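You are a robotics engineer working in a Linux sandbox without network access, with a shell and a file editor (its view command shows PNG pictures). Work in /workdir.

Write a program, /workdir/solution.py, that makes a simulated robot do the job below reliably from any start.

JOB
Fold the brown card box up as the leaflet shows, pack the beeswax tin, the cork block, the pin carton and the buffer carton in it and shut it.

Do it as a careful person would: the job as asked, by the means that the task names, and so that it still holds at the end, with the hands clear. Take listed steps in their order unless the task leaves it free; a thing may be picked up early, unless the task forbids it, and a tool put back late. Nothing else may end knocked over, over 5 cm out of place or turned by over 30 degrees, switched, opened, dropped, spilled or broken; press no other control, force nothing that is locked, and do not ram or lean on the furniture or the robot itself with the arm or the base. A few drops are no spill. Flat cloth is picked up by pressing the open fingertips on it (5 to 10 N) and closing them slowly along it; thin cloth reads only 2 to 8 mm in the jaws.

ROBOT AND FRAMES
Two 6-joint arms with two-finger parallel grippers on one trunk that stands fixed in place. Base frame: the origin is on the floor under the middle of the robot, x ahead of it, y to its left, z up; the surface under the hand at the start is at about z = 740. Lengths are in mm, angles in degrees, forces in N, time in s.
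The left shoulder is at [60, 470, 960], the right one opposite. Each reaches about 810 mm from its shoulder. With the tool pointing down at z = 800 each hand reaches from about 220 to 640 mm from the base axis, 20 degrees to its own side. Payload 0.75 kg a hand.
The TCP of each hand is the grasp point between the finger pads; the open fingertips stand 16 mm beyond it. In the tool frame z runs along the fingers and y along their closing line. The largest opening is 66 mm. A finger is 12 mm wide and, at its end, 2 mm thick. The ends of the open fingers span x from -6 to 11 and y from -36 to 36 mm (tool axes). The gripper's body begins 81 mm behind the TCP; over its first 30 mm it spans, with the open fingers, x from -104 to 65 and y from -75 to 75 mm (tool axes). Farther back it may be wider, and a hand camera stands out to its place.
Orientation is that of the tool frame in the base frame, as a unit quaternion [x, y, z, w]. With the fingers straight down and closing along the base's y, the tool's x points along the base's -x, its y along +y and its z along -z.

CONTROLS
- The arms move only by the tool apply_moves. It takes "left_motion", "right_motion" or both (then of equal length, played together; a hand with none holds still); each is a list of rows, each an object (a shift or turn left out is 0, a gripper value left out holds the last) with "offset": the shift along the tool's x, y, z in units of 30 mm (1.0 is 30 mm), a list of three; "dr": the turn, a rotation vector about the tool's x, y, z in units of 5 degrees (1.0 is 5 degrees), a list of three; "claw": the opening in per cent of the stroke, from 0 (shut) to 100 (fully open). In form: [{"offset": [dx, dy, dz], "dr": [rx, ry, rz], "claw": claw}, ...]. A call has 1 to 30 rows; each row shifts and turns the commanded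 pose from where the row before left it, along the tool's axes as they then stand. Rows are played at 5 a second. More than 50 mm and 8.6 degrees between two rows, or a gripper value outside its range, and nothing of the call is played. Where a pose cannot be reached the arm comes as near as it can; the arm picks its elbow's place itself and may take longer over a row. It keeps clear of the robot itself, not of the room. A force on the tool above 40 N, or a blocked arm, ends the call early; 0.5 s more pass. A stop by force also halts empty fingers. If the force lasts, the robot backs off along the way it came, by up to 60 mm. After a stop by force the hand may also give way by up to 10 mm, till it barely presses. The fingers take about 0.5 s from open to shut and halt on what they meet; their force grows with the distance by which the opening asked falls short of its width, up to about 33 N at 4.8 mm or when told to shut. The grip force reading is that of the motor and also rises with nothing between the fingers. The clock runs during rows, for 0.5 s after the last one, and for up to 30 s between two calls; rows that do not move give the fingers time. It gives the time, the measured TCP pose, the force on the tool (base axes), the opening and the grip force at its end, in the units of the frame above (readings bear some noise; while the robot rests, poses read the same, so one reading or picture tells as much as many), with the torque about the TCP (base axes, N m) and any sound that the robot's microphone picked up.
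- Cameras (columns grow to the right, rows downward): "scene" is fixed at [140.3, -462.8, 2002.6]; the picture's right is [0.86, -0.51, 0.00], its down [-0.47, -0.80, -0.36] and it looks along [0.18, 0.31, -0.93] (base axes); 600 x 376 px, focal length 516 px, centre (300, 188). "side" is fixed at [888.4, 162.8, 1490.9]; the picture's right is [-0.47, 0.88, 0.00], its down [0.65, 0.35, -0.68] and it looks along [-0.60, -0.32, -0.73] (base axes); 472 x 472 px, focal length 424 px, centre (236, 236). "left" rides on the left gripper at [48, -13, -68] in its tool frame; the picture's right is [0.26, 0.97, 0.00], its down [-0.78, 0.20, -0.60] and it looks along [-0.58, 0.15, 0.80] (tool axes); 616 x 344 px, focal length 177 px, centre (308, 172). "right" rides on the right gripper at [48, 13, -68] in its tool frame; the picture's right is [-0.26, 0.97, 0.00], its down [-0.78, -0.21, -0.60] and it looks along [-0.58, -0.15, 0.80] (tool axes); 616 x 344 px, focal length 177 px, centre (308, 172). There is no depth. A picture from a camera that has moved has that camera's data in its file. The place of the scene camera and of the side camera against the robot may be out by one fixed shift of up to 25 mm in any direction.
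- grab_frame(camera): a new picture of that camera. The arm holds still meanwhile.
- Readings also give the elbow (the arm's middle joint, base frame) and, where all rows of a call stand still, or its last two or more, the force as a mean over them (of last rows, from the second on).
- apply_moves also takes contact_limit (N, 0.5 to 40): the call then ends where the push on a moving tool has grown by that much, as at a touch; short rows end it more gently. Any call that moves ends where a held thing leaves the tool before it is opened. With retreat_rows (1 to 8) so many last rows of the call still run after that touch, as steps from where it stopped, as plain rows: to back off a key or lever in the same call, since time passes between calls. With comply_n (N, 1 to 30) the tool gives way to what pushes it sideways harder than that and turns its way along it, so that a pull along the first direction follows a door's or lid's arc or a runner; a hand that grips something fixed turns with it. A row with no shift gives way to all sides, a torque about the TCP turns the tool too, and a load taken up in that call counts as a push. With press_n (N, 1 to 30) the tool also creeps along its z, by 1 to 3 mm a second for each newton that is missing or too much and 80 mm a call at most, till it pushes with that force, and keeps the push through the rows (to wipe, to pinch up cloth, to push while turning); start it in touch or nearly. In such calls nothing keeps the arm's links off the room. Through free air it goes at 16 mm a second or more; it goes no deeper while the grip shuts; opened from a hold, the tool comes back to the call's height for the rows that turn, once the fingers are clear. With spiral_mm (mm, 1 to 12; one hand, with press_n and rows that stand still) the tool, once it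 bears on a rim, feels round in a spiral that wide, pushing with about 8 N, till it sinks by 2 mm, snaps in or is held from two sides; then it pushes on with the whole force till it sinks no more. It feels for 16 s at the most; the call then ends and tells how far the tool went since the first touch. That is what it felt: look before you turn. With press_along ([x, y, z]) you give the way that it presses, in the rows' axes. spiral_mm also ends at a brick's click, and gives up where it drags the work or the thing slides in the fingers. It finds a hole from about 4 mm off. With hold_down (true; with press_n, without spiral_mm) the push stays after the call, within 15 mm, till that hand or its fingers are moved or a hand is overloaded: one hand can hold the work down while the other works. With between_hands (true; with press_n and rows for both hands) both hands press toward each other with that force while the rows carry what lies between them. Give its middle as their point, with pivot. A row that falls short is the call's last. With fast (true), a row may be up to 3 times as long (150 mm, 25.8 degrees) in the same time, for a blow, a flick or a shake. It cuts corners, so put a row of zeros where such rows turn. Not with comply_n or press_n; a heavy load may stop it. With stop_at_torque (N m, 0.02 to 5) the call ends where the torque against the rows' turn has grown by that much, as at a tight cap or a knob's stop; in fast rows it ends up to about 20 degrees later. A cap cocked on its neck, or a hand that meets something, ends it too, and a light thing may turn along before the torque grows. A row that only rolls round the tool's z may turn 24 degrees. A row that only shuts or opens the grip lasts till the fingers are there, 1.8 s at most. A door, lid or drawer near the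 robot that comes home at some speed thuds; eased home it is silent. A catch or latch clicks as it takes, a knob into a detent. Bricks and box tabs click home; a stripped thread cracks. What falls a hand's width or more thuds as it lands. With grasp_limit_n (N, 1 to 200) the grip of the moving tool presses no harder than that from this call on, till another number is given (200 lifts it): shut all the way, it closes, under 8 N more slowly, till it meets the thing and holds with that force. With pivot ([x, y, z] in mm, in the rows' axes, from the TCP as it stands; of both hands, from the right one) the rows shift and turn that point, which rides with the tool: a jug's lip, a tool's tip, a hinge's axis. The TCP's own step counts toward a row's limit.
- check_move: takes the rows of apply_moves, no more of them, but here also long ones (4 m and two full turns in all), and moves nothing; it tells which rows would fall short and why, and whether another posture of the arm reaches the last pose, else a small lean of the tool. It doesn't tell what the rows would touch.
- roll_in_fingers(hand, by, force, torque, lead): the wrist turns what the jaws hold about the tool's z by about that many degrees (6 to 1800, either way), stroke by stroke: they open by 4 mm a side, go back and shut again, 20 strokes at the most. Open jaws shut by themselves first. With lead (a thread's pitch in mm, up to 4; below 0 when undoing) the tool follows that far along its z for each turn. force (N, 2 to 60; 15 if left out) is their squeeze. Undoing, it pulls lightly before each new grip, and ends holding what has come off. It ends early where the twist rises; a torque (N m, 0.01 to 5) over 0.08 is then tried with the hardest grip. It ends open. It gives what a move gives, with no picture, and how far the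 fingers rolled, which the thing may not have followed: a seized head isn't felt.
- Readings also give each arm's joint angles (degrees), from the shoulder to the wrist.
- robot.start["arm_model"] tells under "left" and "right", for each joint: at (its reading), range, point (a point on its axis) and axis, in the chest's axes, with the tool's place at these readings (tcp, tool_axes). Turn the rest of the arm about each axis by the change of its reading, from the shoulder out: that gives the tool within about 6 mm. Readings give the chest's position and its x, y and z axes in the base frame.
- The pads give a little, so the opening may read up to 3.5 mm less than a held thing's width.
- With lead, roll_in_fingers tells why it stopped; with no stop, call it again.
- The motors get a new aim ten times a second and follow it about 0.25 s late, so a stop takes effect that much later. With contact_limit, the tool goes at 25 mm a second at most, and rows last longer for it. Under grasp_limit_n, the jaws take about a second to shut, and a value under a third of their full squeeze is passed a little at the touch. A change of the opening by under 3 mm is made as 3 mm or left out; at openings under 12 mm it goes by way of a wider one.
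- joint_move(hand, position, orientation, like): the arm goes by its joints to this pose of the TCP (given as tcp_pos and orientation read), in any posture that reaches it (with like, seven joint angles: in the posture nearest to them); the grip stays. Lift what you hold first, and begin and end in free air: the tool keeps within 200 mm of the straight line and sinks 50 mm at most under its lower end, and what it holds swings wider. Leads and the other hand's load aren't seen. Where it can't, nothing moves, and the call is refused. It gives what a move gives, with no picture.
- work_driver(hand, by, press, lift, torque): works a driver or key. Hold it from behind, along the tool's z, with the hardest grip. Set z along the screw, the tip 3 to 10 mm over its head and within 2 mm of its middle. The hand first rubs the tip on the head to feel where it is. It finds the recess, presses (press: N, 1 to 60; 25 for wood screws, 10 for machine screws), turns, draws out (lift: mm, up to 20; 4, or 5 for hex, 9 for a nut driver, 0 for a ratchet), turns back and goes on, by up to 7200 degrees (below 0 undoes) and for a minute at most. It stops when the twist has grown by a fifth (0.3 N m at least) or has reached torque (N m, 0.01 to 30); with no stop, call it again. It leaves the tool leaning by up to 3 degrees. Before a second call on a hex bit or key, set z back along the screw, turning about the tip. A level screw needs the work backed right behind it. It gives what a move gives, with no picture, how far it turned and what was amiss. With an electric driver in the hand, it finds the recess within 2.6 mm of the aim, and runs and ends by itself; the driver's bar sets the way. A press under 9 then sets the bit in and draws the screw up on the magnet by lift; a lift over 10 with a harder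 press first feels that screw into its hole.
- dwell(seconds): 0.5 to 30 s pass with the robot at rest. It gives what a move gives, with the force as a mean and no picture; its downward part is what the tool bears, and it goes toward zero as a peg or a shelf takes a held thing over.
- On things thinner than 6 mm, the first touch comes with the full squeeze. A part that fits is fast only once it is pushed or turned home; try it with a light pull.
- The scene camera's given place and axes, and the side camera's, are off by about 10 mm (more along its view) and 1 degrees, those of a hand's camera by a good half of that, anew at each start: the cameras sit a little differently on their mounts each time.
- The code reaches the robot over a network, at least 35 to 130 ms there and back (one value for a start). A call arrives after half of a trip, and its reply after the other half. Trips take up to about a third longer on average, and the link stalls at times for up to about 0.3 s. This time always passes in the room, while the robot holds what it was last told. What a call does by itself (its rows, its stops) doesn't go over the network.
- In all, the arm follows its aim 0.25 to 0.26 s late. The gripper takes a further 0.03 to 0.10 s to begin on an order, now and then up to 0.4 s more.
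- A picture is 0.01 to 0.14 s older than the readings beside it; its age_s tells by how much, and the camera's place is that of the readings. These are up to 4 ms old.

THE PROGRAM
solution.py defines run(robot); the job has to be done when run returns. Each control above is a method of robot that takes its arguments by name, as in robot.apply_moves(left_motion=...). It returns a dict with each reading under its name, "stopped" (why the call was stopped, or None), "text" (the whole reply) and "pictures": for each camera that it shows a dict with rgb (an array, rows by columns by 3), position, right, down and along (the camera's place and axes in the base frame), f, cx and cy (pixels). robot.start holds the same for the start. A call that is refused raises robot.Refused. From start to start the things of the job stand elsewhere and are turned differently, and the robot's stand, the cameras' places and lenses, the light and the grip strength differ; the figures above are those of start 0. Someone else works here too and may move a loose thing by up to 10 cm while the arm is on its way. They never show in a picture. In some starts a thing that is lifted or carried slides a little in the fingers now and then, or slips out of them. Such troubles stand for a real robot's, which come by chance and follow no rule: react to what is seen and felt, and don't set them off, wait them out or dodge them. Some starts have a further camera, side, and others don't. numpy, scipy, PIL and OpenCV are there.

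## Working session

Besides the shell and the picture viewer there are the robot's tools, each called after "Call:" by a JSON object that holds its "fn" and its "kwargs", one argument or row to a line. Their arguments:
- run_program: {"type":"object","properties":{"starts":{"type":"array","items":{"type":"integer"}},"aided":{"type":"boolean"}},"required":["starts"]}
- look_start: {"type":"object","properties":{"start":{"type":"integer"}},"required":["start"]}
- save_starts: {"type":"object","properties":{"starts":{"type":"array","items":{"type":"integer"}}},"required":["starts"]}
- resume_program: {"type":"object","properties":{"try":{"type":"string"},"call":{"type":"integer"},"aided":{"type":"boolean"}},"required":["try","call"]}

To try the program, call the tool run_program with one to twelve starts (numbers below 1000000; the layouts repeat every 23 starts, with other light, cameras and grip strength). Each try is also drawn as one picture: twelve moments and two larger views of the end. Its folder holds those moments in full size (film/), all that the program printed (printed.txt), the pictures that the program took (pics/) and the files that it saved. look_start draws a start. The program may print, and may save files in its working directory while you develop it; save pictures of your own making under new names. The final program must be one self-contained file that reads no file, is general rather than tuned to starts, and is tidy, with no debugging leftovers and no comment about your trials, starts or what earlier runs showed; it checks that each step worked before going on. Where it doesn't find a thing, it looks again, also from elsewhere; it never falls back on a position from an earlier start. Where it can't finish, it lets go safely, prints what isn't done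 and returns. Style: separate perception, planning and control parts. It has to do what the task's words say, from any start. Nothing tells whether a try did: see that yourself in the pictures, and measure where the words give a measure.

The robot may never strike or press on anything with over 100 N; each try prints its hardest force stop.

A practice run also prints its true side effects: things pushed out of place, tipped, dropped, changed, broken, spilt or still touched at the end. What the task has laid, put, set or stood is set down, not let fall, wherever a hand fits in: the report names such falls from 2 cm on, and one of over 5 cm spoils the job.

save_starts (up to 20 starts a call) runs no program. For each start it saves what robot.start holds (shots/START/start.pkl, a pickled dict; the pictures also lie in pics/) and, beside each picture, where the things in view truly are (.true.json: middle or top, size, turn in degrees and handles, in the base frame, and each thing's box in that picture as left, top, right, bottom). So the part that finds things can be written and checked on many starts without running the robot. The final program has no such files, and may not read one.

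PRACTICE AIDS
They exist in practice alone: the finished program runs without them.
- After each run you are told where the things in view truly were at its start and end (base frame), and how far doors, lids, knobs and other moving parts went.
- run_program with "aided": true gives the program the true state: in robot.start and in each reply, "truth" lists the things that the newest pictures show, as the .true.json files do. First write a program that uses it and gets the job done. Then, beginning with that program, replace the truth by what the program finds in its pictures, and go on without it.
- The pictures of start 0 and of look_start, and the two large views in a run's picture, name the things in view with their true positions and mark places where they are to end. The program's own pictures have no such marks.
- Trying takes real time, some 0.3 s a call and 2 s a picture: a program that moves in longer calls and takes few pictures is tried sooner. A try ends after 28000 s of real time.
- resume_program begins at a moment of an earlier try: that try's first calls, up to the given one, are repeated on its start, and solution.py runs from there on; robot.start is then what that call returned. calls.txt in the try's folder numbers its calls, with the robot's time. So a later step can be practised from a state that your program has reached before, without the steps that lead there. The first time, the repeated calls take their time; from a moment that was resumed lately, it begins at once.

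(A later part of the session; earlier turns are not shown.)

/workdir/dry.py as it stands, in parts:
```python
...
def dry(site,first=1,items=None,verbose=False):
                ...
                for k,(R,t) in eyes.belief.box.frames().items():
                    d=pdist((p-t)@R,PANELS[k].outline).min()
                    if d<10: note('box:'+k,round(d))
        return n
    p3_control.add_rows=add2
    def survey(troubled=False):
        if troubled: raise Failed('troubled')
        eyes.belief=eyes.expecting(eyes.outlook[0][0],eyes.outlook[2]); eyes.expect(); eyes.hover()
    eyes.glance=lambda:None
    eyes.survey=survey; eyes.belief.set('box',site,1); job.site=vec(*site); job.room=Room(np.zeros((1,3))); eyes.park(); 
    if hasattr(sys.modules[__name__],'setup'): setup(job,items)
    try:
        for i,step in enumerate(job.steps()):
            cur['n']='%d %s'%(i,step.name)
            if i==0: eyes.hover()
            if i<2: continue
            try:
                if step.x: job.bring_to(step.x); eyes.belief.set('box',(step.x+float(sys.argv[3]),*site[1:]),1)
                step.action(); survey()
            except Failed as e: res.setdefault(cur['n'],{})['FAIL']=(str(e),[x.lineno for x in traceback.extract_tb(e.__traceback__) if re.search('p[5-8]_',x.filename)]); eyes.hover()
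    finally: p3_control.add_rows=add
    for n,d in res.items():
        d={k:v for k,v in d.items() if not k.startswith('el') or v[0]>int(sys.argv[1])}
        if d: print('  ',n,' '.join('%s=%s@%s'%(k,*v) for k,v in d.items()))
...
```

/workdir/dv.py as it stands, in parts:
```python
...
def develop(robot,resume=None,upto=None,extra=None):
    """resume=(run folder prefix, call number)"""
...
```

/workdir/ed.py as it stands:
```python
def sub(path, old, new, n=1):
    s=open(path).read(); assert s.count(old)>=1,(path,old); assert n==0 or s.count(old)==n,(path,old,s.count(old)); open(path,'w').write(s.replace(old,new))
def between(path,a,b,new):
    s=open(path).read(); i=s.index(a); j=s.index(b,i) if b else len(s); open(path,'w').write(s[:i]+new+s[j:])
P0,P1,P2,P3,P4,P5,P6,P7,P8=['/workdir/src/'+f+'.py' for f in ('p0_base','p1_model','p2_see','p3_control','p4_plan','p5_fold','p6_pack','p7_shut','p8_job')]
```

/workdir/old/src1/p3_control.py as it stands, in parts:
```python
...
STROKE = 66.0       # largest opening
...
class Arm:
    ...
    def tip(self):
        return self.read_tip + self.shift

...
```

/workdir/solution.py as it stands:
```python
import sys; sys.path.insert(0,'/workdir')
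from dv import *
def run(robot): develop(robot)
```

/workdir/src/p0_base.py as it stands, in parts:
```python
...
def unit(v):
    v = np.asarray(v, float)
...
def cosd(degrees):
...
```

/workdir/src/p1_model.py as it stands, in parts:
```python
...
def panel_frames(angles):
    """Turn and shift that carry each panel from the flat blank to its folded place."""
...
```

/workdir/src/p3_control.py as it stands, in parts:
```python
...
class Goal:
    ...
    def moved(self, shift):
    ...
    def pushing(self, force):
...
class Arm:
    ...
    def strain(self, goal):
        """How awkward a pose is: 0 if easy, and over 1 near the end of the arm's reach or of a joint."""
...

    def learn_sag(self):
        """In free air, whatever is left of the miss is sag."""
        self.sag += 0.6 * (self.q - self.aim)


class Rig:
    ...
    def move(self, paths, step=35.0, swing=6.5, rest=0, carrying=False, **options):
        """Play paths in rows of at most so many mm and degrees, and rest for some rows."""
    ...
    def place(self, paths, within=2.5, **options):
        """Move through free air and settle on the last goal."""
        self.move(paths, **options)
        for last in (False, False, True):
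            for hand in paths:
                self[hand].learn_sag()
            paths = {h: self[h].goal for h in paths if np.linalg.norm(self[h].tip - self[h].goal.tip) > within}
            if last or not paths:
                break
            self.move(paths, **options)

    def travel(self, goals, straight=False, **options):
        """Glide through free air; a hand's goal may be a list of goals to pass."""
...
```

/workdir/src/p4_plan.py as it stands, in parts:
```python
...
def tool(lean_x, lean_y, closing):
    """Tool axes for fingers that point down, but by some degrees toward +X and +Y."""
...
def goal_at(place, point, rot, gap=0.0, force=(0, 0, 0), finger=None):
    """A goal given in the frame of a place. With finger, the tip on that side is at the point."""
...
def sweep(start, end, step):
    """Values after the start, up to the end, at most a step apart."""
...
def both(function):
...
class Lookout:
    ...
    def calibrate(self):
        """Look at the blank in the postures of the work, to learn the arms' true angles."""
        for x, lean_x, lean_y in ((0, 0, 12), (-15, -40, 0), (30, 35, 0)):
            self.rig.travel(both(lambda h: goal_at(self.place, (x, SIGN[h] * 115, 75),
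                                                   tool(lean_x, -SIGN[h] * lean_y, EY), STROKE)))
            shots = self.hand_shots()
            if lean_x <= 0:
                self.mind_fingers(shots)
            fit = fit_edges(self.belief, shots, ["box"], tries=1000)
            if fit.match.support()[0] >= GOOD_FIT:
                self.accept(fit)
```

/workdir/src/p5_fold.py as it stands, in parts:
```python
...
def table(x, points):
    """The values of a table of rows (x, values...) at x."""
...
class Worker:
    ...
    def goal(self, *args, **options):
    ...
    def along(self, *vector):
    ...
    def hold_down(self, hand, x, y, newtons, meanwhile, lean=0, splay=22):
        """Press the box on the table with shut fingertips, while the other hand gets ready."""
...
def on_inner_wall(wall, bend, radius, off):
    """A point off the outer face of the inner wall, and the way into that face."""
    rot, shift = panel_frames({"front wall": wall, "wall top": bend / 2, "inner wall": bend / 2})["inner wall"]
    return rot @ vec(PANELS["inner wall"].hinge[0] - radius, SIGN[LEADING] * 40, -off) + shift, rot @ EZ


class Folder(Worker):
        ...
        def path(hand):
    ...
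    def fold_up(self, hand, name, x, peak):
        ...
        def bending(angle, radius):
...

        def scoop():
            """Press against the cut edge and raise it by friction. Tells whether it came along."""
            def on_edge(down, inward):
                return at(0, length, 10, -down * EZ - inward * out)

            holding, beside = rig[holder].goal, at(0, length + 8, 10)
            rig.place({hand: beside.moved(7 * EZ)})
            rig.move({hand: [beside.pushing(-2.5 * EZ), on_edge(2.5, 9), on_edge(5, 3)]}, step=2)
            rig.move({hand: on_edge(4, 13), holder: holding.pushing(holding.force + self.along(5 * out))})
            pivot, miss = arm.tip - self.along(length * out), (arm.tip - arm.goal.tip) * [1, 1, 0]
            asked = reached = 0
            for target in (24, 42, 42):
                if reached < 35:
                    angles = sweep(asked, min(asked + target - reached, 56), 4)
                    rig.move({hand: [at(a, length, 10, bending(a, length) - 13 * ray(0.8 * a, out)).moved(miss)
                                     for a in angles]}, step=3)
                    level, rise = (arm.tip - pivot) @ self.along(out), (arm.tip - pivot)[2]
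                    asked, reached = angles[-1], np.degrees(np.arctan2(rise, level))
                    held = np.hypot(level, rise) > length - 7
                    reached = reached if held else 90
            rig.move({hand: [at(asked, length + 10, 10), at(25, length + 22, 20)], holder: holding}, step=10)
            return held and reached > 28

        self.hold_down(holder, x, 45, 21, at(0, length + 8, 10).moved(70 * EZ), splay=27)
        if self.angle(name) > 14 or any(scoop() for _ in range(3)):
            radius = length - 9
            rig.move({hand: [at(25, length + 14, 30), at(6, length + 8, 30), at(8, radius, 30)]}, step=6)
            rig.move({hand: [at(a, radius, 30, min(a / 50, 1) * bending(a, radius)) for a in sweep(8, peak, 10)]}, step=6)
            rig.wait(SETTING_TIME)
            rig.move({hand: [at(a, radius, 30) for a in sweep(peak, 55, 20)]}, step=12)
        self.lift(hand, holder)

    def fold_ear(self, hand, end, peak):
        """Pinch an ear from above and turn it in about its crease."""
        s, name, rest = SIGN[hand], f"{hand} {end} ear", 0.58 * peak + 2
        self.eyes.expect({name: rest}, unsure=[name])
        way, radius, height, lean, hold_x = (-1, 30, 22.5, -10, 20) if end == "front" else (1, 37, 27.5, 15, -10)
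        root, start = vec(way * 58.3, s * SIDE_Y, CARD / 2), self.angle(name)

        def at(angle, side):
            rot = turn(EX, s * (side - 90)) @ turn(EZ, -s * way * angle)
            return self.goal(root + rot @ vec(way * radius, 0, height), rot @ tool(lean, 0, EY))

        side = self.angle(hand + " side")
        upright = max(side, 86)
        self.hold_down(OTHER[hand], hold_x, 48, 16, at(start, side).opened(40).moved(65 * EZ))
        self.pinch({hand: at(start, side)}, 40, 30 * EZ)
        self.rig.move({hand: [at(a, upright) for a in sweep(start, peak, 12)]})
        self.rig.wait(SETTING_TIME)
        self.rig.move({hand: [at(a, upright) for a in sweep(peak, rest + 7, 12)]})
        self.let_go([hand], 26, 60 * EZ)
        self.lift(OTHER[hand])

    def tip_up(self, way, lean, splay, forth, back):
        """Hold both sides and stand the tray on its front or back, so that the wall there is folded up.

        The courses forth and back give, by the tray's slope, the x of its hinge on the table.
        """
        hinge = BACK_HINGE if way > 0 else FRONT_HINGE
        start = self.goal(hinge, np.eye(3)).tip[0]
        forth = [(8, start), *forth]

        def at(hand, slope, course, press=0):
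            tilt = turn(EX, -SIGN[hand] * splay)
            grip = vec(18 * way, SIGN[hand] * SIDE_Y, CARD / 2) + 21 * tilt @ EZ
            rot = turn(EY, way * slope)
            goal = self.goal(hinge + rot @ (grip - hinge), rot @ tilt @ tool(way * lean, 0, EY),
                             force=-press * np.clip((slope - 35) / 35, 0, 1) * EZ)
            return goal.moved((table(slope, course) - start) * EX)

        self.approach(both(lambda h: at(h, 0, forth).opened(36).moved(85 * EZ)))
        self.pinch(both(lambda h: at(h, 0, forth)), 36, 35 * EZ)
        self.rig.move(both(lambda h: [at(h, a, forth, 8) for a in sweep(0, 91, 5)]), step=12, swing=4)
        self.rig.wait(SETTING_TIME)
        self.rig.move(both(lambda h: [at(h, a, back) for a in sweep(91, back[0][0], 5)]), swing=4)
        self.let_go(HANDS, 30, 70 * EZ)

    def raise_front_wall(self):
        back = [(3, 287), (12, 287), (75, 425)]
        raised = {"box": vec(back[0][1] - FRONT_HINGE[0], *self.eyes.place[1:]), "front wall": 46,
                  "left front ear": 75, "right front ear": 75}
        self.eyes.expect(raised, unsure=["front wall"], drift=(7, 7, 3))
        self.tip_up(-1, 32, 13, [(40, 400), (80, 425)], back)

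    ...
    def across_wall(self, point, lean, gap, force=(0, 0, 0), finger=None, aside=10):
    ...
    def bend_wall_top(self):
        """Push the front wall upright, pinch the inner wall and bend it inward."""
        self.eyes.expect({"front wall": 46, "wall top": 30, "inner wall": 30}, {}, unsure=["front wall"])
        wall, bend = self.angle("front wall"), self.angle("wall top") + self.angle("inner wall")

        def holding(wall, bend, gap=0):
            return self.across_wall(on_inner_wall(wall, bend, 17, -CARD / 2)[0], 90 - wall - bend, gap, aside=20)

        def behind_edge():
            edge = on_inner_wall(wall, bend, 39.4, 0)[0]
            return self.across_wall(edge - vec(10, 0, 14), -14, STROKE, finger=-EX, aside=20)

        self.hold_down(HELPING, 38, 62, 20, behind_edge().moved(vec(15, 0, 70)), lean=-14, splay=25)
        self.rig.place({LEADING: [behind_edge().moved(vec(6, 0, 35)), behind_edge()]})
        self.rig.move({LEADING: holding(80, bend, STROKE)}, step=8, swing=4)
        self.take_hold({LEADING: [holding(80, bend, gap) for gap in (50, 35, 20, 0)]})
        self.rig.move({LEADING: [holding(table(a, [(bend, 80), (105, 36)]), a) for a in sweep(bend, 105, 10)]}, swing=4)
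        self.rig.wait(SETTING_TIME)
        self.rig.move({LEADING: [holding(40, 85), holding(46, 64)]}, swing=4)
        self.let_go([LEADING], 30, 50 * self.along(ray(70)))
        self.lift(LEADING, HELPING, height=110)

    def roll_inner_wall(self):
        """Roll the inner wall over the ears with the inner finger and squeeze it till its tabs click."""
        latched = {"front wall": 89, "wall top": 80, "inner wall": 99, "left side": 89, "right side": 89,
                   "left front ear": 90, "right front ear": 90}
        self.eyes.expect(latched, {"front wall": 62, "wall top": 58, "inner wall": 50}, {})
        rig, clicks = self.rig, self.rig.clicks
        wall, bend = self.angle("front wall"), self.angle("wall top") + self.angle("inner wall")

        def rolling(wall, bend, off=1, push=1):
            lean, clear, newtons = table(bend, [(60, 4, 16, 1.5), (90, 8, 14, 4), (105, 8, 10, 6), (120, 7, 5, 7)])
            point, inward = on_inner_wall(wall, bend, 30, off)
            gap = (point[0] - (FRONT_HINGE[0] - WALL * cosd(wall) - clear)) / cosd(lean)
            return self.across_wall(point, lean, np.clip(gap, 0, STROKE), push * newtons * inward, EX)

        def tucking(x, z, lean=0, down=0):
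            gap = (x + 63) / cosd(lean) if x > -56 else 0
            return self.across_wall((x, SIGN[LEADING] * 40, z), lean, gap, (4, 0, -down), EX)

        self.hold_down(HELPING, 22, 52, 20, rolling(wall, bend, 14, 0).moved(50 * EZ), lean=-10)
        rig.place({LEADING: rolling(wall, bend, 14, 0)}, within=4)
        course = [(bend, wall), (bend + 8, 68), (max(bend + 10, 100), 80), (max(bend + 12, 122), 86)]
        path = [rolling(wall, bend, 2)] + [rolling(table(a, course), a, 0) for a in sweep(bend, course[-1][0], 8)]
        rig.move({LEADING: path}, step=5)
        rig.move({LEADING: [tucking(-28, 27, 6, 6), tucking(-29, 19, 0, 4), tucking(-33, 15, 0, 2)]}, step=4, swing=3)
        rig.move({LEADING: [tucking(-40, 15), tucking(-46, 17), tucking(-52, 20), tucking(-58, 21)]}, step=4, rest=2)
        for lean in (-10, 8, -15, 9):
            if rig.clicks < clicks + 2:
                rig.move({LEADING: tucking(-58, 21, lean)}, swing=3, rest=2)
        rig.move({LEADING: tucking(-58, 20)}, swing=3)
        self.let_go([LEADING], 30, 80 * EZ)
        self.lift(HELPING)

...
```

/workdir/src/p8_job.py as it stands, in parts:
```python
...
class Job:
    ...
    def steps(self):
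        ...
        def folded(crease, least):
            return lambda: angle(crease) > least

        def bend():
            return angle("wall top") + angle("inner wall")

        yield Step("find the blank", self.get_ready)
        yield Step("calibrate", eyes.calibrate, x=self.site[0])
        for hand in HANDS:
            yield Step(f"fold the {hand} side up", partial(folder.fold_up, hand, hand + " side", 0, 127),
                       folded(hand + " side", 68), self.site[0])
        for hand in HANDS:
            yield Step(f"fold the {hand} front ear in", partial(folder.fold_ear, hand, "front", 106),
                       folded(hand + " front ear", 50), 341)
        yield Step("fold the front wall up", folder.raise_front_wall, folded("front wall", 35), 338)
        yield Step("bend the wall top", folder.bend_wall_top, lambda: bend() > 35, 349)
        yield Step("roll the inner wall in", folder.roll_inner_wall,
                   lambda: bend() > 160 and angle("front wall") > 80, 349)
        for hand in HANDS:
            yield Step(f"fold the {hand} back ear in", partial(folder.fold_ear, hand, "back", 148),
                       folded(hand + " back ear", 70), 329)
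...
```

```bash
cd /workdir; for s in 11 0; do ./L 071_start$s 6 6 | cut -c1-230 | grep -v "slide\|lift\|approach"; done; ./L 071_start13 6 6 | grep tip_up
```

```text
== 6 fold the front wall up @ 115 t=329 real=247 
  gl 139 0.70 312 base (346,7,5) off(-2.6,-1.0,0.6) LS=75(+1) RS=76(+0) LFE=61(-1) RFE=61(-1) WT=5(+5) IW=4(+4) 
  FIT 143 0.68 334 base (341,9,4) off(-2.6,-1.1,0.7) LS=75(+0) RS=76(+1) LFE=62(-0) RFE=61(-0) WT=6(+6) IW=5(+5) 
  gl 180 0.68 416 base (341,9,4) off(-2.8,-1.0,0.7) LS=75(+0) RS=76(+1) LFE=61(-0) RFE=61(-0) WT=5(+5) IW=4(+4) 
#129 pinch:50 L(-16.2,111.5,58.1) e(1.8,0.3,1.1) P(0,0,-2) w36.1 R(-18.0,-112.7,56.0) e(0.0,-1.5,-1.0) P(-1,-1,-1) w37.0  |  
#130 pinch:51 L(-17.8,111.8,22.6) e(0.2,0.6,0.6) P(3,-2,-1) w36.1 R(-17.5,-112.4,22.3) e(0.5,-1.2,0.3) P(3,2,-1) w37.0  |  
#131 take_hold:55 L(-16.8,110.9,22.4) e(1.2,-0.3,0.5) P(3,-2,-3) w1.8 R(-17.0,-111.0,21.0) e(1.0,0.3,-1.0) P(4,3,-1) w1.8  | box=345,10,3 LS=77 
#132 tip_up:208 L(67.5,100.9,49.4) e(5.6,-0.9,4.8) P(4,-3,-17) w2.0 R(69.2,-119.0,49.8) e(7.3,1.6,5.2) P(6,4,-17) w1.8  | box=404,4,3/t65 RS=78 LFE=82 RFE=82 FW=65 
#133 tip_up:208 L(57.7,100.3,48.1) e(-4.3,-1.5,3.4) P(6,-5,-20) w2.0 R(60.4,-118.3,48.8) e(-1.6,2.3,4.2) P(7,5,-20) w2.0  | box=379,2,4/t78 LFE=86 RFE=87 FW=79 
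#134 tip_up:209  | box=379,2,4/t79 
#135 tip_up:210 L(-6.9,108.9,34.8) e(5.3,-1.9,10.6) P(2,-2,-1) w2.0 R(-5.6,-112.3,34.9) e(6.6,-0.6,10.6) P(3,3,-0) w2.0  | box=357,9,4/t6 LFE=72 RFE=71 FW=40 
#136 tip_up:210 L(-12.9,109.3,26.8) e(-0.7,-1.4,2.6) P(4,-4,-6) w2.0 R(-11.5,-112.1,25.6) e(0.7,-0.5,1.4) P(5,4,-3) w2.0  | box=348,8,4/t3 BW=3 
#137 let_go:65 L(-10.2,110.2,92.1) e(2.0,-0.6,-2.1) P(0,0,2) w29.9 R(-12.2,-112.8,95.2) e(0.0,-1.1,1.0) P(1,-1,2) w29.7  | box=348,9,4 LS=74 RS=75 LFE=68 RFE=69 BW=0 
  FIT 137 0.66 331 base (345,7,4) off(-3.1,-1.7,0.2) LS=74(-0) RS=76(+1) LFE=68(+0) RFE=69(+0) FW=39(-1) 
== 6 fold the front wall up @ 107 t=308 real=222 
  gl 173 0.66 420 base (338,-55,-0) off(-1.5,1.0,-0.0) LS=76(+0) RS=77(+1) LFE=61(-1) RFE=61(-1) WT=4(+4) 
#111 pinch:50 L(-16.7,110.8,57.9) e(1.3,-0.4,1.0) P(-2,0,-1) w37.8 R(-18.5,-110.9,57.8) e(-0.5,0.4,0.8) P(-1,0,-1) w36.9  |  
#112 pinch:51 L(-16.9,110.0,22.8) e(1.1,-1.2,0.9) P(0,-1,-1) w37.8 R(-18.8,-112.6,21.0) e(-0.8,-1.4,-1.0) P(3,2,-2) w36.9  |  
#113 take_hold:55 L(-16.2,110.0,21.9) e(1.8,-1.2,-0.0) P(0,-1,-4) w1.8 R(-17.8,-112.5,20.2) e(0.2,-1.3,-1.8) P(3,3,-4) w1.8  | box=340,-58,0 
#114 tip_up:208 L(73.9,109.6,51.7) e(8.0,-1.6,7.1) P(5,-5,-18) w1.9 R(75.5,-112.8,47.8) e(9.5,-1.6,3.2) P(3,2,-14) w1.9  | box=340,-58,0/t59 LFE=80 RFE=80 FW=60 
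#115 tip_up:208 L(65.1,108.7,51.7) e(-0.8,-2.5,7.0) P(4,-5,-22) w2.0 R(67.4,-112.9,47.6) e(1.5,-1.7,3.0) P(6,5,-21) w2.0  | box=340,-58,0/t70 LS=78 RS=79 LFE=84 RFE=84 FW=70 
#116 tip_up:209  |  
#117 tip_up:210 L(-2.3,111.1,34.4) e(6.2,-0.1,10.2) P(3,-2,-1) w2.1 R(-2.6,-110.6,34.3) e(5.9,0.6,10.1) P(3,1,-1) w2.0  | box=353,-56,0/t3 RS=77 LFE=69 RFE=68 FW=35 
#118 tip_up:210 L(-8.1,111.0,24.9) e(0.3,-0.2,0.7) P(6,-5,-4) w1.9 R(-8.2,-111.2,24.3) e(0.3,0.0,0.0) P(4,3,-3) w1.9  | box=348,-56,1/t3 BW=3 
#119 let_go:65 L(-9.1,111.6,91.9) e(-0.6,0.4,-2.3) P(-2,2,3) w29.9 R(-6.9,-110.2,92.3) e(1.6,1.0,-1.9) P(-1,0,3) w29.8  | box=348,-56,1 LS=75 LFE=66 
#120 hover:107 L(19.3,140.6,173.6) e(-0.7,0.6,-1.4) P(-4,5,0) R(18.3,-140.5,174.6) e(-1.7,-0.5,-0.4) P(-4,-2,0)  | BW=0 
  FIT 141 0.67 332 base (346,-55,0) off(-1.9,0.9,-0.5) LS=76(+0) RS=77(+1) LFE=67(+0) RFE=67(+0) FW=34(-1) 
  gl 121 0.66 296 base (346,-55,0) off(-2.1,1.0,-0.5) LS=76(+1) RS=77(+1) LFE=66(-0) RFE=66(-1) FW=35(-0) 
  FIT 142 0.67 335 base (340,-55,0) off(-2.4,1.6,0.1) LS=76(+1) RS=77(+1) LFE=66(+0) RFE=67(-0) FW=34(-1) 
  gl 169 0.66 414 base (340,-55,0) off(-2.3,1.9,0.0) LS=76(+1) RS=77(+1) LFE=66(-0) RFE=67(-0) FW=35(-0) 
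#136 pinch:50 L(-18.3,111.2,55.9) e(-0.3,-0.0,-1.1) P(-1,0,-1) w35.6 R(-17.5,-111.7,57.4) e(0.5,-0.5,0.5) P(0,-1,-1) w37.0  |  
#137 pinch:51 L(-18.0,112.2,22.1) e(-0.0,1.0,0.1) P(4,-4,-2) w35.6 R(-16.6,-111.2,21.2) e(1.4,0.0,-0.7) P(2,1,-1) w37.0  |  
#138 take_hold:55 L(-16.4,111.5,21.6) e(1.6,0.3,-0.3) P(0,-2,-3) w1.8 R(-16.1,-110.9,21.0) e(1.9,0.3,-0.9) P(2,2,-0) w1.8  | box=342,-56,0 LS=77 FW=33 
#139 tip_up:208 L(72.1,110.8,50.8) e(7.8,-0.4,6.2) P(4,-4,-16) w1.8 R(71.0,-111.8,49.5) e(6.7,-0.5,4.8) P(5,5,-18) w1.8  | box=342,-56,0/t65 LFE=83 RFE=82 FW=66 
#140 tip_up:208 L(63.6,110.3,50.1) e(-0.6,-0.8,5.5) P(5,-5,-20) w1.9 R(63.5,-112.0,48.2) e(-0.7,-0.7,3.6) P(7,5,-23) w1.9  | box=342,-56,0/t76 LS=79 LFE=86 RFE=86 FW=77 
#141 tip_up:209  |  
#142 tip_up:210 L(-4.4,111.7,35.5) e(5.8,0.5,11.3) P(4,-3,0) w1.9 R(-4.3,-110.3,33.8) e(5.9,1.0,9.6) P(3,1,-0) w2.0  | box=355,-55,0/t3 LS=77 LFE=71 RFE=71 FW=39 
#143 tip_up:210 L(-9.8,111.6,25.9) e(0.4,0.4,1.7) P(6,-5,-4) w1.9 R(-9.8,-110.8,25.3) e(0.4,0.4,1.1) P(4,3,-3) w1.9  | box=348,-56,0/t4 BW=3 
#144 let_go:65 L(-8.5,110.9,93.3) e(1.7,-0.3,-0.9) P(1,0,2) w29.8 R(-9.4,-110.1,93.6) e(0.8,1.2,-0.6) P(0,0,2) w29.9  | box=347,-56,0 LS=75 LFE=68 RFE=69 
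#145 hover:107 L(20.4,140.6,175.3) e(0.3,0.6,0.3) P(-3,4,1) R(18.6,-138.6,174.9) e(-1.2,1.5,-0.1) P(-3,-2,0)  | BW=0 
  FIT 142 0.68 334 base (345,-55,0) off(-1.8,1.3,0.2) LS=76(+0) RS=77(+1) LFE=69(+0) RFE=69(+0) FW=39(+0) 
#121 tip_up:208 L(66.5,105.9,50.2) e(3.3,0.6,5.6) P(5,-5,-14) w1.8 R(69.4,-115.6,47.6) e(6.2,1.6,3.0) P(5,3,-14) w1.8  | box=344,-80,2/t69 LS=78 LFE=84 RFE=84 FW=69 
#122 tip_up:208 L(57.6,105.8,45.4) e(-5.7,0.6,0.7) P(4,-4,-13) w1.8 R(62.3,-117.0,44.6) e(-0.9,0.2,-0.0) P(7,4,-18) w1.8  | box=344,-80,2/t87 RS=78 LFE=89 RFE=89 FW=88 
#123 tip_up:209  | box=344,-80,2/t88 
#124 tip_up:210 L(-6.9,110.7,38.3) e(4.1,-0.2,14.1) P(3,-4,0) w1.8 R(-5.0,-112.3,33.5) e(6.1,-0.8,9.3) P(4,2,-1) w1.8  | box=359,-80,2/t16 LFE=74 RFE=74 FW=45 
#125 tip_up:210 L(-10.5,111.4,28.4) e(0.6,0.5,4.2) P(3,-4,-1) w1.8 R(-11.0,-111.5,23.1) e(0.1,0.0,-1.1) P(5,2,-1) w1.8  | box=349,-80,2/t1 
```

```bash
cd /workdir; python3 - <<'E'
from ed import *
sub(P3,'''    def learn_sag(self):
        """In free air, whatever is left of the miss is sag."""
        self.sag += 0.6 * (self.q - self.aim)
''','''    def learn_sag(self, again):
        """In free air, what is left of the miss is sag. A joint that has gone too far stays put, so it tells once."""
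        miss = self.q - self.aim
        self.sag += 0.6 * miss * (miss * self.slip < 0 if again else 1)
''')
sub(P3,'''        for last in (False, False, True):
            for hand in paths:
                self[hand].learn_sag()
''','''        for tries in range(3):
            for hand in paths:
                self[hand].learn_sag(again=tries > 0)
''')
sub(P3,"if last or not paths:","if tries == 2 or not paths:")
sub(P4,'''            self.rig.travel(both(lambda h: goal_at(self.place, (x, SIGN[h] * 115, 75),
''','''            self.rig.travel(both(lambda h: goal_at(middle, (x, SIGN[h] * 115, 75),
''')
sub(P4,'''        for x, lean_x, lean_y in ((0, 0, 12)''','''        middle = (USUAL_SITE[0], np.clip(self.place[1], -55, 55), 0)
        for x, lean_x, lean_y in ((0, 0, 12)''')
between(P5,"        def scoop():","        self.hold_down(holder, x, 45","""        def scoop(down):
            \"\"\"Press against the cut edge and raise it by friction. Tells whether it came along.\"\"\"
            def on_edge(down, inward):
                return at(0, length, 10, -down * EZ - inward * out)

            holding, beside = rig[holder].goal, at(0, length + 8, 10)
            rig.place({hand: beside.moved(12 * EZ)}, within=4)
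            rig.move({hand: [beside.pushing(-down * EZ), on_edge(down, 6)]}, step=2)
            angle = 0
            if self.along(out) @ (arm.tip - arm.goal.tip) > -6 and arm.tip[2] - arm.goal.tip[2] < 1.8:
                rig.move({hand: [on_edge(down, 9), on_edge(down + 2.5, 3), on_edge(down + 1.5, 13)],
                          holder: [holding, holding, holding.pushing(holding.force + self.along(5 * out))]})
                pivot, miss = arm.tip - self.along(length * out), (arm.tip - arm.goal.tip) * [1, 1, 0]
                for start, end in ((0, 24), (24, 40), (40, 50)):
                    rig.move({hand: [at(a, length, 10, bending(a, length) - 13 * ray(0.8 * a, out)).moved(miss)
                                     for a in sweep(start, end, 4)]}, step=3)
                    level, rise = (arm.tip - pivot) @ self.along(out), (arm.tip - pivot)[2]
                    angle = np.degrees(np.arctan2(rise, level)) if np.hypot(level, rise) > length - 8 else 0
                    if not 0 < angle < 32:
                        break
            rig.move({hand: [at(angle + 10, length + 12, 10), at(25, length + 22, 20)], holder: holding}, step=10)
            return angle > 28

""")
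sub(P5,"any(scoop() for _ in range(3))","any(scoop(down) for down in (2.5, 4, 5.5))")
sub(P5,"np.clip((slope - 35) / 35, 0, 1)","np.clip((slope - 60) / 25, 0, 1)")
sub(P5,'''        self.rig.move(both(lambda h: [at(h, a, forth, 8) for a in sweep(0, 91, 5)]), step=12, swing=4)
''','''        self.rig.move(both(lambda h: [at(h, a, forth, 8) for a in sweep(0, 91, 5)]), step=12, swing=4)
        self.rig.move(both(lambda h: at(h, 91, forth, 8).moved(24 * way * EX)), step=6)
''')
sub(P5,'''    rot, shift = panel_frames({"front wall": wall, "wall top": bend / 2, "inner wall": bend / 2})["inner wall"]
''','''    top = table(bend, [(0, 0), (105, 10), (180, 80)])
    rot, shift = panel_frames({"front wall": wall, "wall top": top, "inner wall": bend - top})["inner wall"]
''')
sub(P5,'{"front wall": 46, "wall top": 30, "inner wall": 30}','{"front wall": 49, "inner wall": 51}')
between(P5,"        def rolling(wall","        def tucking","""        def rolling(wall, bend, off=0):
            lean, clear, newtons = table(bend, [(55, 4, 16, 0), (105, 8, 14, 6), (130, 7, 8, 7), (150, 3, 0, 5)])
            point, inward = on_inner_wall(wall, bend, 31, off)
            gap = (point[0] - (FRONT_HINGE[0] - WALL * cosd(wall) - clear)) / cosd(lean)
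            way = unit(inward + np.clip((150 - bend) / 25, 0, 2) * unit((FRONT_HINGE - point) * [1, 0, 1]))
            return self.across_wall(point, lean, np.clip(gap, 0, STROKE), (off == 0) * newtons * way, EX)

""")
between(P5,"        self.hold_down(HELPING, 22, 52","        rig.move({LEADING: [tucking(-40","""        self.hold_down(HELPING, 22, 52, 20, rolling(wall, bend, 14).moved(50 * EZ), lean=-10)
        rig.place({LEADING: rolling(wall, bend, 14)}, within=4)
        course = [(bend, wall), (bend + 8, max(wall, 60)), (max(bend + 10, 105), 68), (max(bend + 12, 130), 76), (180, 90)]
        for a in sweep(bend, 150, 16):
            rig.move({LEADING: [rolling(table(b, course), b) for b in (max(a - 8, bend), a)]}, step=5)
""")
sub(P5,'{"front wall": 62, "wall top": 58, "inner wall": 50}','{"front wall": 58, "wall top": 40, "inner wall": 65}')
sub(P5,"lean=0, down=0):","lean=0):"); sub(P5,"(4, 0, -down)","(4, 0, 0)")
sub('dry.py',"            if i<2: continue\n","            if i<1: continue\n")
sub('dry.py',"    eyes.glance=lambda:None\n","    eyes.glance=lambda:None; eyes.hand_shots=lambda:[]\n    import p4_plan,types; p4_plan.fit_edges=lambda b,*a,**k:types.SimpleNamespace(belief=b,match=types.SimpleNamespace(support=lambda *a:(1,100)))\n")
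E
python3 dry.py 585 "[(340,-108,-3)]" 0
cat > R <<'E'
#!/bin/bash
# R 'args of develop' : write the dev stub
printf "import sys; sys.path.insert(0,'/workdir')\nfrom dv import *\n$2\ndef run(robot): develop(robot,$1)\n" > /workdir/solution.py
E
chmod +x R; ./R "resume=('071_start13',147)" 
```

```text
(340, -108, -3)
   3 fold the right side up jump=14@163
   5 fold the right front ear in plat=11@184
   6 fold the front wall up jump=16@209 plat=6@210
   7 bend the wall top plat=14@247 hands=11@249
   8 roll the inner wall in plat=13@278 hands=12@282
   11 fold the back wall up ell=595@210 plat=9@55<52 liml1=0@210 FAIL=the left hand cannot reach [273.  -5. 785.]@[227, 210] box:front wall=8@107 box:wall top=8@107 box:left side=9@107 box:right side=9@107
```

Call:
{"fn": "resume_program", "kwargs": {
  "try": "071_start13",
  "call": 147,
  "aided": true
}}

```text
start 13: the program ran to its end; ended at 535 s after 66 calls; force stops 3, the hardest at 42 N; side effects: none; picture: runs/072_start13/film.png
truly, at the start (base frame, mm): brown card box middle [313.0, -140.0, 742.0], turned -60.0 degrees; beeswax tin middle [459.0, 142.0, 758.0], turned -103.0 degrees; brown card box inside top [314.0, -139.0, 743.0], turned -60.0 degrees; cork block middle [378.0, 161.0, 758.0], turned -95.0 degrees; pin carton middle [290.0, -377.0, 758.0], turned 73.0 degrees; buffer carton middle [371.0, -395.0, 758.0], turned 84.0 degrees; brown card box left back ear middle [321.0, 12.0, 742.0], turned to 0.0 degrees (shut 90.0, open 0.0); brown card box left side middle [249.0, -29.0, 742.0], turned to -0.0 degrees (shut 90.0, open 0.0); brown card box left lid wing middle [397.0, 43.0, 741.0], turned to 0.0 degrees (shut 90.0, open 0.0); spare goods board middle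 [337.0, -388.0, 745.0], turned 78.0 degrees; brown card box right front ear middle [302.0, -294.0, 741.0], turned to -0.0 degrees (shut 90.0, open 0.0); brown card box left front ear middle [175.0, -71.0, 742.0], turned to -0.0 degrees (shut 90.0, open 0.0); finish goods board middle [412.0, 153.0, 744.0], turned -103.0 degrees; brown card box back wall middle [385.0, -99.0, 742.0], turned to -0.0 degrees (shut 90.0, open 0.0); brown card box right side middle [376.0, -252.0, 742.0], turned to -0.0 degrees (shut 90.0, open 0.0); brown card box lid middle [453.0, -60.0, 742.0], turned to -0.0 degrees (shut 90.0, open 0.0)
truly, at the end (base frame, mm): brown card box middle [350.0, -73.0, 742.0], turned -86.0 degrees; beeswax tin middle [459.0, 142.0, 758.0], turned -103.0 degrees; brown card box inside top [351.0, -73.0, 743.0], turned -86.0 degrees; cork block middle [378.0, 161.0, 758.0], turned -95.0 degrees; pin carton middle [289.0, -378.0, 758.0], turned 73.0 degrees; buffer carton middle [370.0, -395.0, 758.0], turned 84.0 degrees; brown card box left side middle [342.0, 39.0, 763.0], turned to 75.6 degrees (shut 90.0, open 0.0); brown card box right side middle [357.0, -185.0, 762.0], turned to 75.4 degrees (shut 90.0, open 0.0); brown card box left back ear middle [424.0, 44.0, 762.0], turned to 0.2 degrees (shut 90.0, open 0.0); brown card box right front ear middle [291.0, -163.0, 769.0], turned to 76.5 degrees (shut 90.0, open 0.0); brown card box right back ear middle [440.0, -179.0, 762.0], turned to 0.1 degrees (shut 90.0, open 0.0); brown card box left front ear middle [279.0, 9.0, 769.0], turned to 76.7 degrees (shut 90.0, open 0.0); finish goods board middle [412.0, 153.0, 744.0], turned -103.0 degrees; brown card box inner wall middle [263.0, -79.0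, 802.0], turned to 49.7 degrees (shut 90.0, open 0.0); brown card box left lid wing middle [505.0, 56.0, 742.0], turned to 0.1 degrees (shut 90.0, open 0.0); brown card box wall top middle [260.0, -79.0, 779.0], turned to 1.2 degrees (shut 90.0, open 0.0)
truly, parts that move: brown card box left back ear turns from 90 (shut) to 0 (open) degrees: 0 at the start, 0 to 0.2 on the way, 0.2 at the end; brown card box left side turns from 90 (shut) to 0 (open) degrees: -0 at the start, -0 to 128 on the way, 75.6 at the end; brown card box left lid wing turns from 90 (shut) to 0 (open) degrees: 0 at the start, 0 to 0.1 on the way, 0.1 at the end; brown card box right front ear turns from 90 (shut) to 0 (open) degrees: -0 at the start, -0.1 to 123.6 on the way, 76.5 at the end; brown card box left front ear turns from 90 (shut) to 0 (open) degrees: -0 at the start, -0 to 123.6 on the way, 76.7 at the end; brown card box back wall turns from 90 (shut) to 0 (open) degrees: -0 at the start, -0.2 to 0.5 on the way, -0 at the end; brown card box right side turns from 90 (shut) to 0 (open) degrees: -0 at the start, -0 to 127.6 on the way, 75.4 at the end; brown card box lid turns from 90 (shut) to 0 (open) degrees: -0 at the start, -0.1 to 0.1 on the way, 0.1 at the end
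```

```bash
cd /workdir; ./L 072 8 8 | cut -c1-200 | head -40; ./S 072
```

```text
== 8 roll the inner wall in @ 147 t=451 real=0 
#148 approach:37 L(22.1,51.9,89.6) e(0.1,-0.1,1.6) P(1,-3,-2) R(-105.9,-41.1,122.2) e(1.4,-1.1,2.2) P(0,-1,-1) w1.8  | box=349,-79,2 LS=68 RS=68 LFE=70 RFE=70 FW=49 IW=50 beeswax=459,142,758/y-103 cor
  gl 115 0.66 289 base (347,-78,3) off(-2.3,0.6,0.7) LS=69(+1) RS=69(+1) LFE=68(-2) RFE=70(+0) FW=46(-3) WT=26(+25) IW=29(-21) 
#151 hold_down:45 L(18.0,54.3,7.9) e(-4.0,2.3,-3.1) P(3,-4,-1)  |  
#152 hold_down:45 L(20.7,51.7,8.6) e(-1.3,-0.3,-2.4) P(1,-3,-0)  |  
#153 hold_down:46 L(21.7,51.4,2.0) e(-0.3,-0.6,-1.0) P(-5,7,-20)  |  
#154 roll_inne:275 R(-107.1,-39.2,72.4) e(0.2,0.8,2.4) P(0,-1,-2) w1.8  |  
#155 roll_inne:278 R(-84.4,-39.7,68.6) e(-2.1,0.3,-0.4) P(4,3,-3) w31.2  | LS=66 RS=66 LFE=76 RFE=76 FW=63 WT=4 IW=64 
#156 roll_inne:278 R(-77.5,-39.7,63.7) e(-0.6,0.3,0.3) P(2,1,-5) w37.7  | LFE=79 RFE=79 FW=68 WT=6 IW=73 
#157 roll_inne:278 R(-71.1,-39.9,59.7) e(1.4,0.1,3.8) P(1,1,-13) w40.8  | box=349,-78,2 LFE=86 RFE=86 FW=74 IW=77 
#158 roll_inne:278 R(-61.5,-39.4,56.2) e(6.8,0.6,8.3) P(-1,4,-19) w44.7  | LS=68 RS=68 LFE=103 RFE=103 FW=85 
#159 roll_inne:278 R(-50.6,-39.5,51.0) e(12.3,0.5,11.5) P(-3,4,-20) w42.9  | LS=73 RS=73 LFE=120 RFE=120 FW=96 IW=75 
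#160 roll_inne:278 R(-45.4,-39.4,50.4) e(13.2,0.6,18.9) P(0,13,-31) w36.4  | box=348,-78,2 LS=75 RS=75 LFE=124 RFE=124 WT=8 
#161 roll_inne:278 R(-42.2,-37.6,51.4) e(13.1,2.4,26.5) P(1,-1,-5) w38.2  | box=350,-78,3 LFE=122 RFE=122 stopped in row 2 (right hand): the force on the tool passed its limit at 41 N (the readings ar
  PRINT Interrupted: stopped in row 2 (right hand): the force on the tool passed its limit at 41 N (the readings are from after the stop); the commanded pose is now the me
#162 let_go:65 R(-47.8,-51.3,103.3) e(0.3,-2.7,-1.6) P(-2,-3,1) w52.3  | box=352,-79,4 LFE=77 RFE=77 FW=53 WT=1 IW=50 
#163 lift:33 R(-48.2,-52.3,148.8) e(-0.1,-3.6,-1.2) P(0,0,2) w52.3  |  
#164 let_go:65 L(32.3,73.5,48.3) e(1.5,1.3,-4.6) P(-4,5,3)  | box=350,-77,3 
#165 lift:33 L(31.4,72.9,149.0) e(0.5,0.7,-1.0) P(-2,1,2)  |  
  FIT 145 0.69 334 base (348,-76,4) off(-1.8,0.8,0.9) LS=75(-0) RS=76(+0) LFE=77(-0) RFE=76(-0) FW=48(-5) WT=26(+25) IW=29(-21) 
#171 approach:37 L(22.6,52.4,87.0) e(0.6,0.4,-1.0) P(1,-3,-0) R(-104.6,-39.8,122.6) e(-0.3,0.2,0.2) P(0,-1,-2) w4.7  |  
  gl 131 0.68 309 base (348,-76,4) off(-2.0,0.8,0.8) LS=76(+1) RS=76(+1) LFE=76(-1) RFE=76(-1) FW=50(-3) WT=24(+23) IW=31(-19) 
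#174 hold_down:45 L(20.0,52.0,9.5) e(-2.0,-0.0,-1.5) P(-1,1,-1)  |  
#175 hold_down:46 L(20.2,52.6,1.9) e(-1.8,0.6,-1.1) P(-4,7,-23)  | box=351,-77,3 
#176 roll_inne:275 R(-104.2,-38.6,73.0) e(0.1,1.4,0.6) P(0,-1,-2) w4.7  |  
#177 roll_inne:278 R(-81.6,-39.5,68.4) e(-0.5,0.5,0.5) P(2,2,-3) w32.2  | LS=73 RS=73 LFE=81 RFE=81 FW=66 WT=3 IW=62 
#178 roll_inne:278 R(-75.9,-40.0,60.1) e(-0.6,0.0,-0.6) P(1,-1,-6) w40.0  | FW=70 WT=6 IW=78 
#179 roll_inne:278 R(-70.1,-40.3,55.1) e(0.6,-0.3,3.5) P(-1,1,-14) w43.2  | LFE=89 RFE=89 FW=76 WT=8 IW=83 
#180 roll_inne:278 R(-56.5,-39.9,49.9) e(7.9,0.1,7.9) P(-1,5,-17) w43.9  | LS=76 RS=76 LFE=110 RFE=110 FW=91 
#181 roll_inne:278 R(-49.1,-39.9,48.1) e(10.2,0.1,15.4) P(2,10,-29) w36.9  | LS=78 RS=78 LFE=117 RFE=117 FW=95 IW=81 
#182 roll_inne:278 R(-44.3,-39.2,49.6) e(11.0,0.8,24.8) P(1,2,-7) w26.8  | WT=11 stopped in row 2 (right hand): the force on the tool passed its limit at 42 N (the readings are from after the stop); t
  PRINT Interrupted: stopped in row 2 (right hand): the force on the tool passed its limit at 42 N (the readings are from after the stop); the commanded pose is now the me
#183 let_go:65 R(-48.1,-49.7,102.8) e(1.2,0.1,-0.5) P(-2,-4,1) w40.8  | box=352,-77,4 LS=76 RS=76 LFE=77 RFE=77 FW=53 WT=1 IW=50 
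#184 lift:33 R(-48.7,-51.8,148.9) e(0.6,-2.0,-1.1) P(0,0,3) w40.8  |  
#185 let_go:65 L(29.5,73.8,47.5) e(0.5,0.9,-5.4) P(-4,5,2)  | box=350,-75,4 
#186 lift:33 L(29.4,73.3,147.1) e(0.4,0.4,-2.9) P(-2,1,3)  |  
  FIT 150 0.70 337 base (348,-74,4) off(-2.4,0.7,0.1) LS=76(+0) RS=76(+1) LFE=77(+0) RFE=77(+0) FW=49(-4) WT=24(+23) IW=30(-20) 
#192 approach:37 L(23.4,52.3,87.8) e(1.4,0.3,-0.2) P(4,-4,-2) R(-104.0,-37.6,124.2) e(-0.2,2.4,1.4) P(0,-1,-2) w4.7  |  
  gl 121 0.66 298 base (348,-74,4) off(-2.1,0.6,-0.0) LS=77(+1) RS=76(+1) LFE=76(-1) RFE=76(-1) FW=50(-2) WT=22(+21) IW=32(-17) 
#195 hold_down:45 L(20.1,51.9,9.1) e(-1.9,-0.1,-1.9) P(-1,0,-2)  |  
##### 072_start13
== 8 roll the inner wall in @ 147 t=451 real=0 
  PRINT Interrupted: stopped in row 2 (right hand): the force on the tool passed its limit at 41 N (the readings are from after the stop); the commanded pose is now the me
  FIT 145 0.69 334 base (348,-76,4) off(-1.8,0.8,0.9) LS=75(-0) RS=76(+0) LFE=77(-0) RFE=76(-0) FW=48(-5) WT=26(+25) IW=29(-21) 
  PRINT Interrupted: stopped in row 2 (right hand): the force on the tool passed its limit at 42 N (the readings are from after the stop); the commanded pose is now the me
  FIT 150 0.70 337 base (348,-74,4) off(-2.4,0.7,0.1) LS=76(+0) RS=76(+1) LFE=77(+0) RFE=77(+0) FW=49(-4) WT=24(+23) IW=30(-20) 
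  PRINT Interrupted: stopped in row 2 (right hand): the force on the tool passed its limit at 42 N (the readings are from after the stop); the commanded pose is now the me
  FIT 149 0.70 334 base (347,-72,4) off(-2.8,0.7,0.4) LS=76(+0) RS=76(+1) LFE=77(+1) RFE=77(+0) FW=49(-3) WT=22(+21) IW=32(-18) 
== FAILED could not roll the inner wall in
```

```bash
cd /workdir; grep -l "click" runs/*/log.txt runs/*/printed.txt 2>/dev/null | head -20; f=$(grep -l "click" runs/*/log.txt runs/*/printed.txt | tail -1); grep -B28 -A3 "click" $f | cut -c1-210 | head -70
```

```text
runs/034_start18/log.txt
#87 open L(-13,114,25) e(0.9,-0.0,-0.9) P(1,-2,-2) w30 R(-16,-106,26) e(2.6,-0.6,0.0) P(1,1,0) w30  | box=335,-59,742/y6/t0 LS=77 LFE=74 FW=45 WT=1.2 BW=1.9 
#88 up L(-3,113,95) e(1.0,-0.2,-0.7) P(-3,4,0) w30 R(-7,-107,95) e(1.6,0.0,-1.2) P(-4,-2,1) w30  |  
#89  pic scene |  
#90 ready L(22,52,91) e(-0.0,-0.2,1.2) P(-3,4,1)  R(-91,-60,131) e(-1.4,0.0,0.8) P(-3,-4,1)   | LID=2.0 
#91 hold L(21,52,9) e(-1.0,0.2,-0.9) P(-0,0,-1)   |  
#92 touch L(22,52,-1) e(-1.0,-0.2,-10.7) P(3,-5,-6)   | box=335,-60,741/y7/t0 BW=2.2 
#93 press L(22,53,-1) e(-1.0,0.0,-0.0) P(-1,2,-19)   |  
#94 over R(-135.1,-41.5,50.6) e(-0.1,-1.3,0.6) P(-1,-1,-1)   |  
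#95 fw R(-65.3,-39.3,77.5) e(3.6,0.3,1.4) P(-1,-4,2)   | LS=72 RS=75 LFE=88 RFE=88 FW=86 WT=2.9 IW=2.3 
#96 p50 R(-45.9,-39.0,72.5) e(0.6,0.6,1.9) P(3,0,-9)   | RS=74 LFE=109 RFE=115 FW=96 WT=15.0 IW=11.8 
#97 p100 R(-34.2,-38.8,58.3) e(1.2,1.0,5.3) P(6,6,-19)   | box=336,-60,741/y7/t0 LS=73 LFE=120 RFE=120 FW=97 WT=48 IW=14.4 
#98   | LS=76 RS=76 LFE=127 RFE=127 WT=60 IW=10.8 
#99 back R(-105.5,-33.1,117.1) e(1.0,0.7,1.8) P(0,-0,2)   | LFE=78 RFE=78 FW=56 WT=34 IW=1.5 
#100  pic side |  
#101  pic left |  
#102 over R(-103.2,-39.6,77.8) e(-0.9,0.4,8.3) P(-1,0,-2)   |  
#103  R(-103.8,-39.9,73.3) e(-1.4,0.1,3.8) P(-1,-0,-2)   |  
#104  R(-103.8,-39.7,71.4) e(-1.5,0.3,1.9) P(1,-0,-2)   |  
#105 a45 R(-44.2,-42.3,67.6) e(1.8,-2.3,-2.6) P(5,3,-3)   | LS=75 RS=77 LFE=102 RFE=100 FW=93 WT=40 IW=3.6 
#106 a90 R(-27.9,-45.1,51.9) e(6.4,-4.8,-0.6) P(1,4,-6) w52  | LS=85 RS=85 LFE=104 RFE=102 FW=91 WT=71 IW=11.7 BW=2.3 LID=1.9 
#107 a120 R(-34.8,-45.1,29.8) e(-3.2,-5.2,-3.8) P(-1,3,-7) w35  | LS=90 RS=90 LFE=90 RFE=90 FW=88 WT=98 IW=29 
#108  pic side |  
#109  pic left |  
#110 deep R(-33.2,-43.4,12.9) e(-0.4,-3.2,-1.3) P(7,2,-10) w31  | FW=89 IW=49 
#111 close R(-41.0,-43.2,12.0) e(3.5,-3.1,-4.3) P(0,-4,6) w22  | box=337,-60,741/y7/t0 WT=96 IW=62 BW=2.4 LID=2.0 
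#112 close2 R(-47.3,-43.4,16.7) e(5.8,-4.6,-4.5) P(-3,-7,9) w15  | box=338,-60,744/y8/t2 LS=88 RS=89 WT=78 IW=91 BW=2.7 LID=4.2 
#113  pic left | WT=77 
#114 rot R(-53.2,-42.0,16.5) e(2.7,-4.1,-5.7) P(-3,-9,11) w12  | box=339,-61,742/y8/t0 RS=88 FW=90 WT=68 IW=109 BW=2.3 LID=2.0 
#115 rot R(-52.9,-44.8,14.8) e(3.9,-7.2,-5.6) P(8,3,-0) w9 heard: click, click | box=339,-61,743/y8/t2 LS=89 RS=89 FW=91 WT=80 IW=100 BW=2.7 LID=4.0 
#116 rot R(-53.2,-42.1,19.3) e(2.7,-5.2,-5.9) P(-4,-6,10) w11  | box=339,-62,743/y8/t1 FW=89 WT=78 IW=101 BW=1.9 LID=1.7 
#117  pic left |  
```

```bash
cd /workdir; python3 - <<'E'
from ed import *
sub(P8,'hand + " side", 0, 127),\n                       folded(hand + " side", 68)','hand + " side", 0, 150),\n                       folded(hand + " side", 81)')
sub(P8,'"front", 106),\n                       folded(hand + " front ear", 50)','"front", 146),\n                       folded(hand + " front ear", 68)')
sub(P5,"        upright = max(side, 86)\n","")
sub(P5,"at(a, upright)","at(a, 87)",2)
sub(P5,"(-1, 30, 22.5, -10, 20)","(-1, 37, 27.5, -10, 20)")
sub(P5,''', "front wall": 46,
                  "left front ear": 75, "right front ear": 75}''',''', "front wall": 48}''')
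sub(P5,"self.tip_up(-1, 32, 13, [(40, 400), (80, 425)], back)","self.tip_up(-1, 32, 9, [(40, 400), (80, 432)], back)")
sub(P5,'''        self.rig.move(both(lambda h: at(h, 91, forth, 8).moved(24 * way * EX)), step=6)
''','''        drags = [both(lambda h: at(h, 91, forth, 8).moved(way * drag * EX)) for drag in (24, 18, 12, 6, 0)]
        self.rig.move(next((d for d in drags if all(self.rig[h].strain(d[h]) < 2.4 for h in HANDS)), drags[-1]), step=6)
''')
sub(P5,"for a in sweep(peak, 55, 20)","for a in sweep(peak, 70, 20)")
E
python3 dry.py 585 "[(340,-108,-3),(340,15,3)]" 0
```

```text
(340, -108, -3)
   3 fold the right side up jump=14@163
   4 fold the left front ear in liml5=5@183 FAIL=the left hand cannot reach [304. -31. 771.]@[183] box:left front ear=-1@107 box:base=3@107 box:right side=9@107
   5 fold the right front ear in plat=11@183 limr5=6@183 FAIL=the right hand cannot reach [ 302. -185.  770.]@[183] box:base=3@107 box:left side=8@107 box:right front ear=-1@107
   6 fold the front wall up ell=590@37<206 liml1=4@55<52 plat=10@210
   7 bend the wall top hands=11@248
   8 roll the inner wall in plat=13@277 hands=12@281
   11 fold the back wall up ell=588@210 plat=9@55<52 liml1=3@210
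   15 fold the flap jump=18@327
(340, 15, 3)
   2 fold the left side up jump=16@163
   4 fold the left front ear in plat=12@183 liml5=0@183 FAIL=the left hand cannot reach [299.  90. 771.]@[183] box:left front ear=-1@107 box:base=3@107 box:right side=9@107
   5 fold the right front ear in limr5=0@183 FAIL=the right hand cannot reach [310. -66. 770.]@[183] box:base=3@107 box:left side=9@107 box:right front ear=-1@107
   6 fold the front wall up plat=9@210
   7 bend the wall top hands=11@248
   8 roll the inner wall in hands=12@281
   11 fold the back wall up plat=10@55<52
```

```bash
cd /workdir; python3 - <<'E'
from ed import *
sub(P5,'''        way, radius, height, lean, hold_x = (-1, 37, 27.5, -10, 20) if end == "front" else (1, 37, 27.5, 15, -10)
''','''        way = -1 if end == "front" else 1
''')
sub(P5,"vec(way * radius, 0, height), rot @ tool(lean, 0, EY))","vec(way * 37, 0, 27.5), rot @ tool(way * 15, 0, way * EY))")
sub(P5,"self.hold_down(OTHER[hand], hold_x, 48, 16,","self.hold_down(OTHER[hand], 5 - 15 * way, 48, 16,")
sub(P5,"self.tip_up(-1, 32, 9,","self.tip_up(-1, 32, 12,")
E
python3 dry.py 585 "[(340,-108,-3),(340,15,3)]" 0 | grep -v "^   [1237]\|^   8"
```

```text
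(340, -108, -3)
   4 fold the left front ear in FAIL=the left hand cannot reach [251.   3. 834.]@[181, 44, 37]
   5 fold the right front ear in plat=13@183
   6 fold the front wall up jump=15@208 plat=10@210
(340, 15, 3)
   4 fold the left front ear in plat=13@183
   5 fold the right front ear in FAIL=the right hand cannot reach [251. -96. 834.]@[181, 44, 37]
   6 fold the front wall up plat=9@210
```

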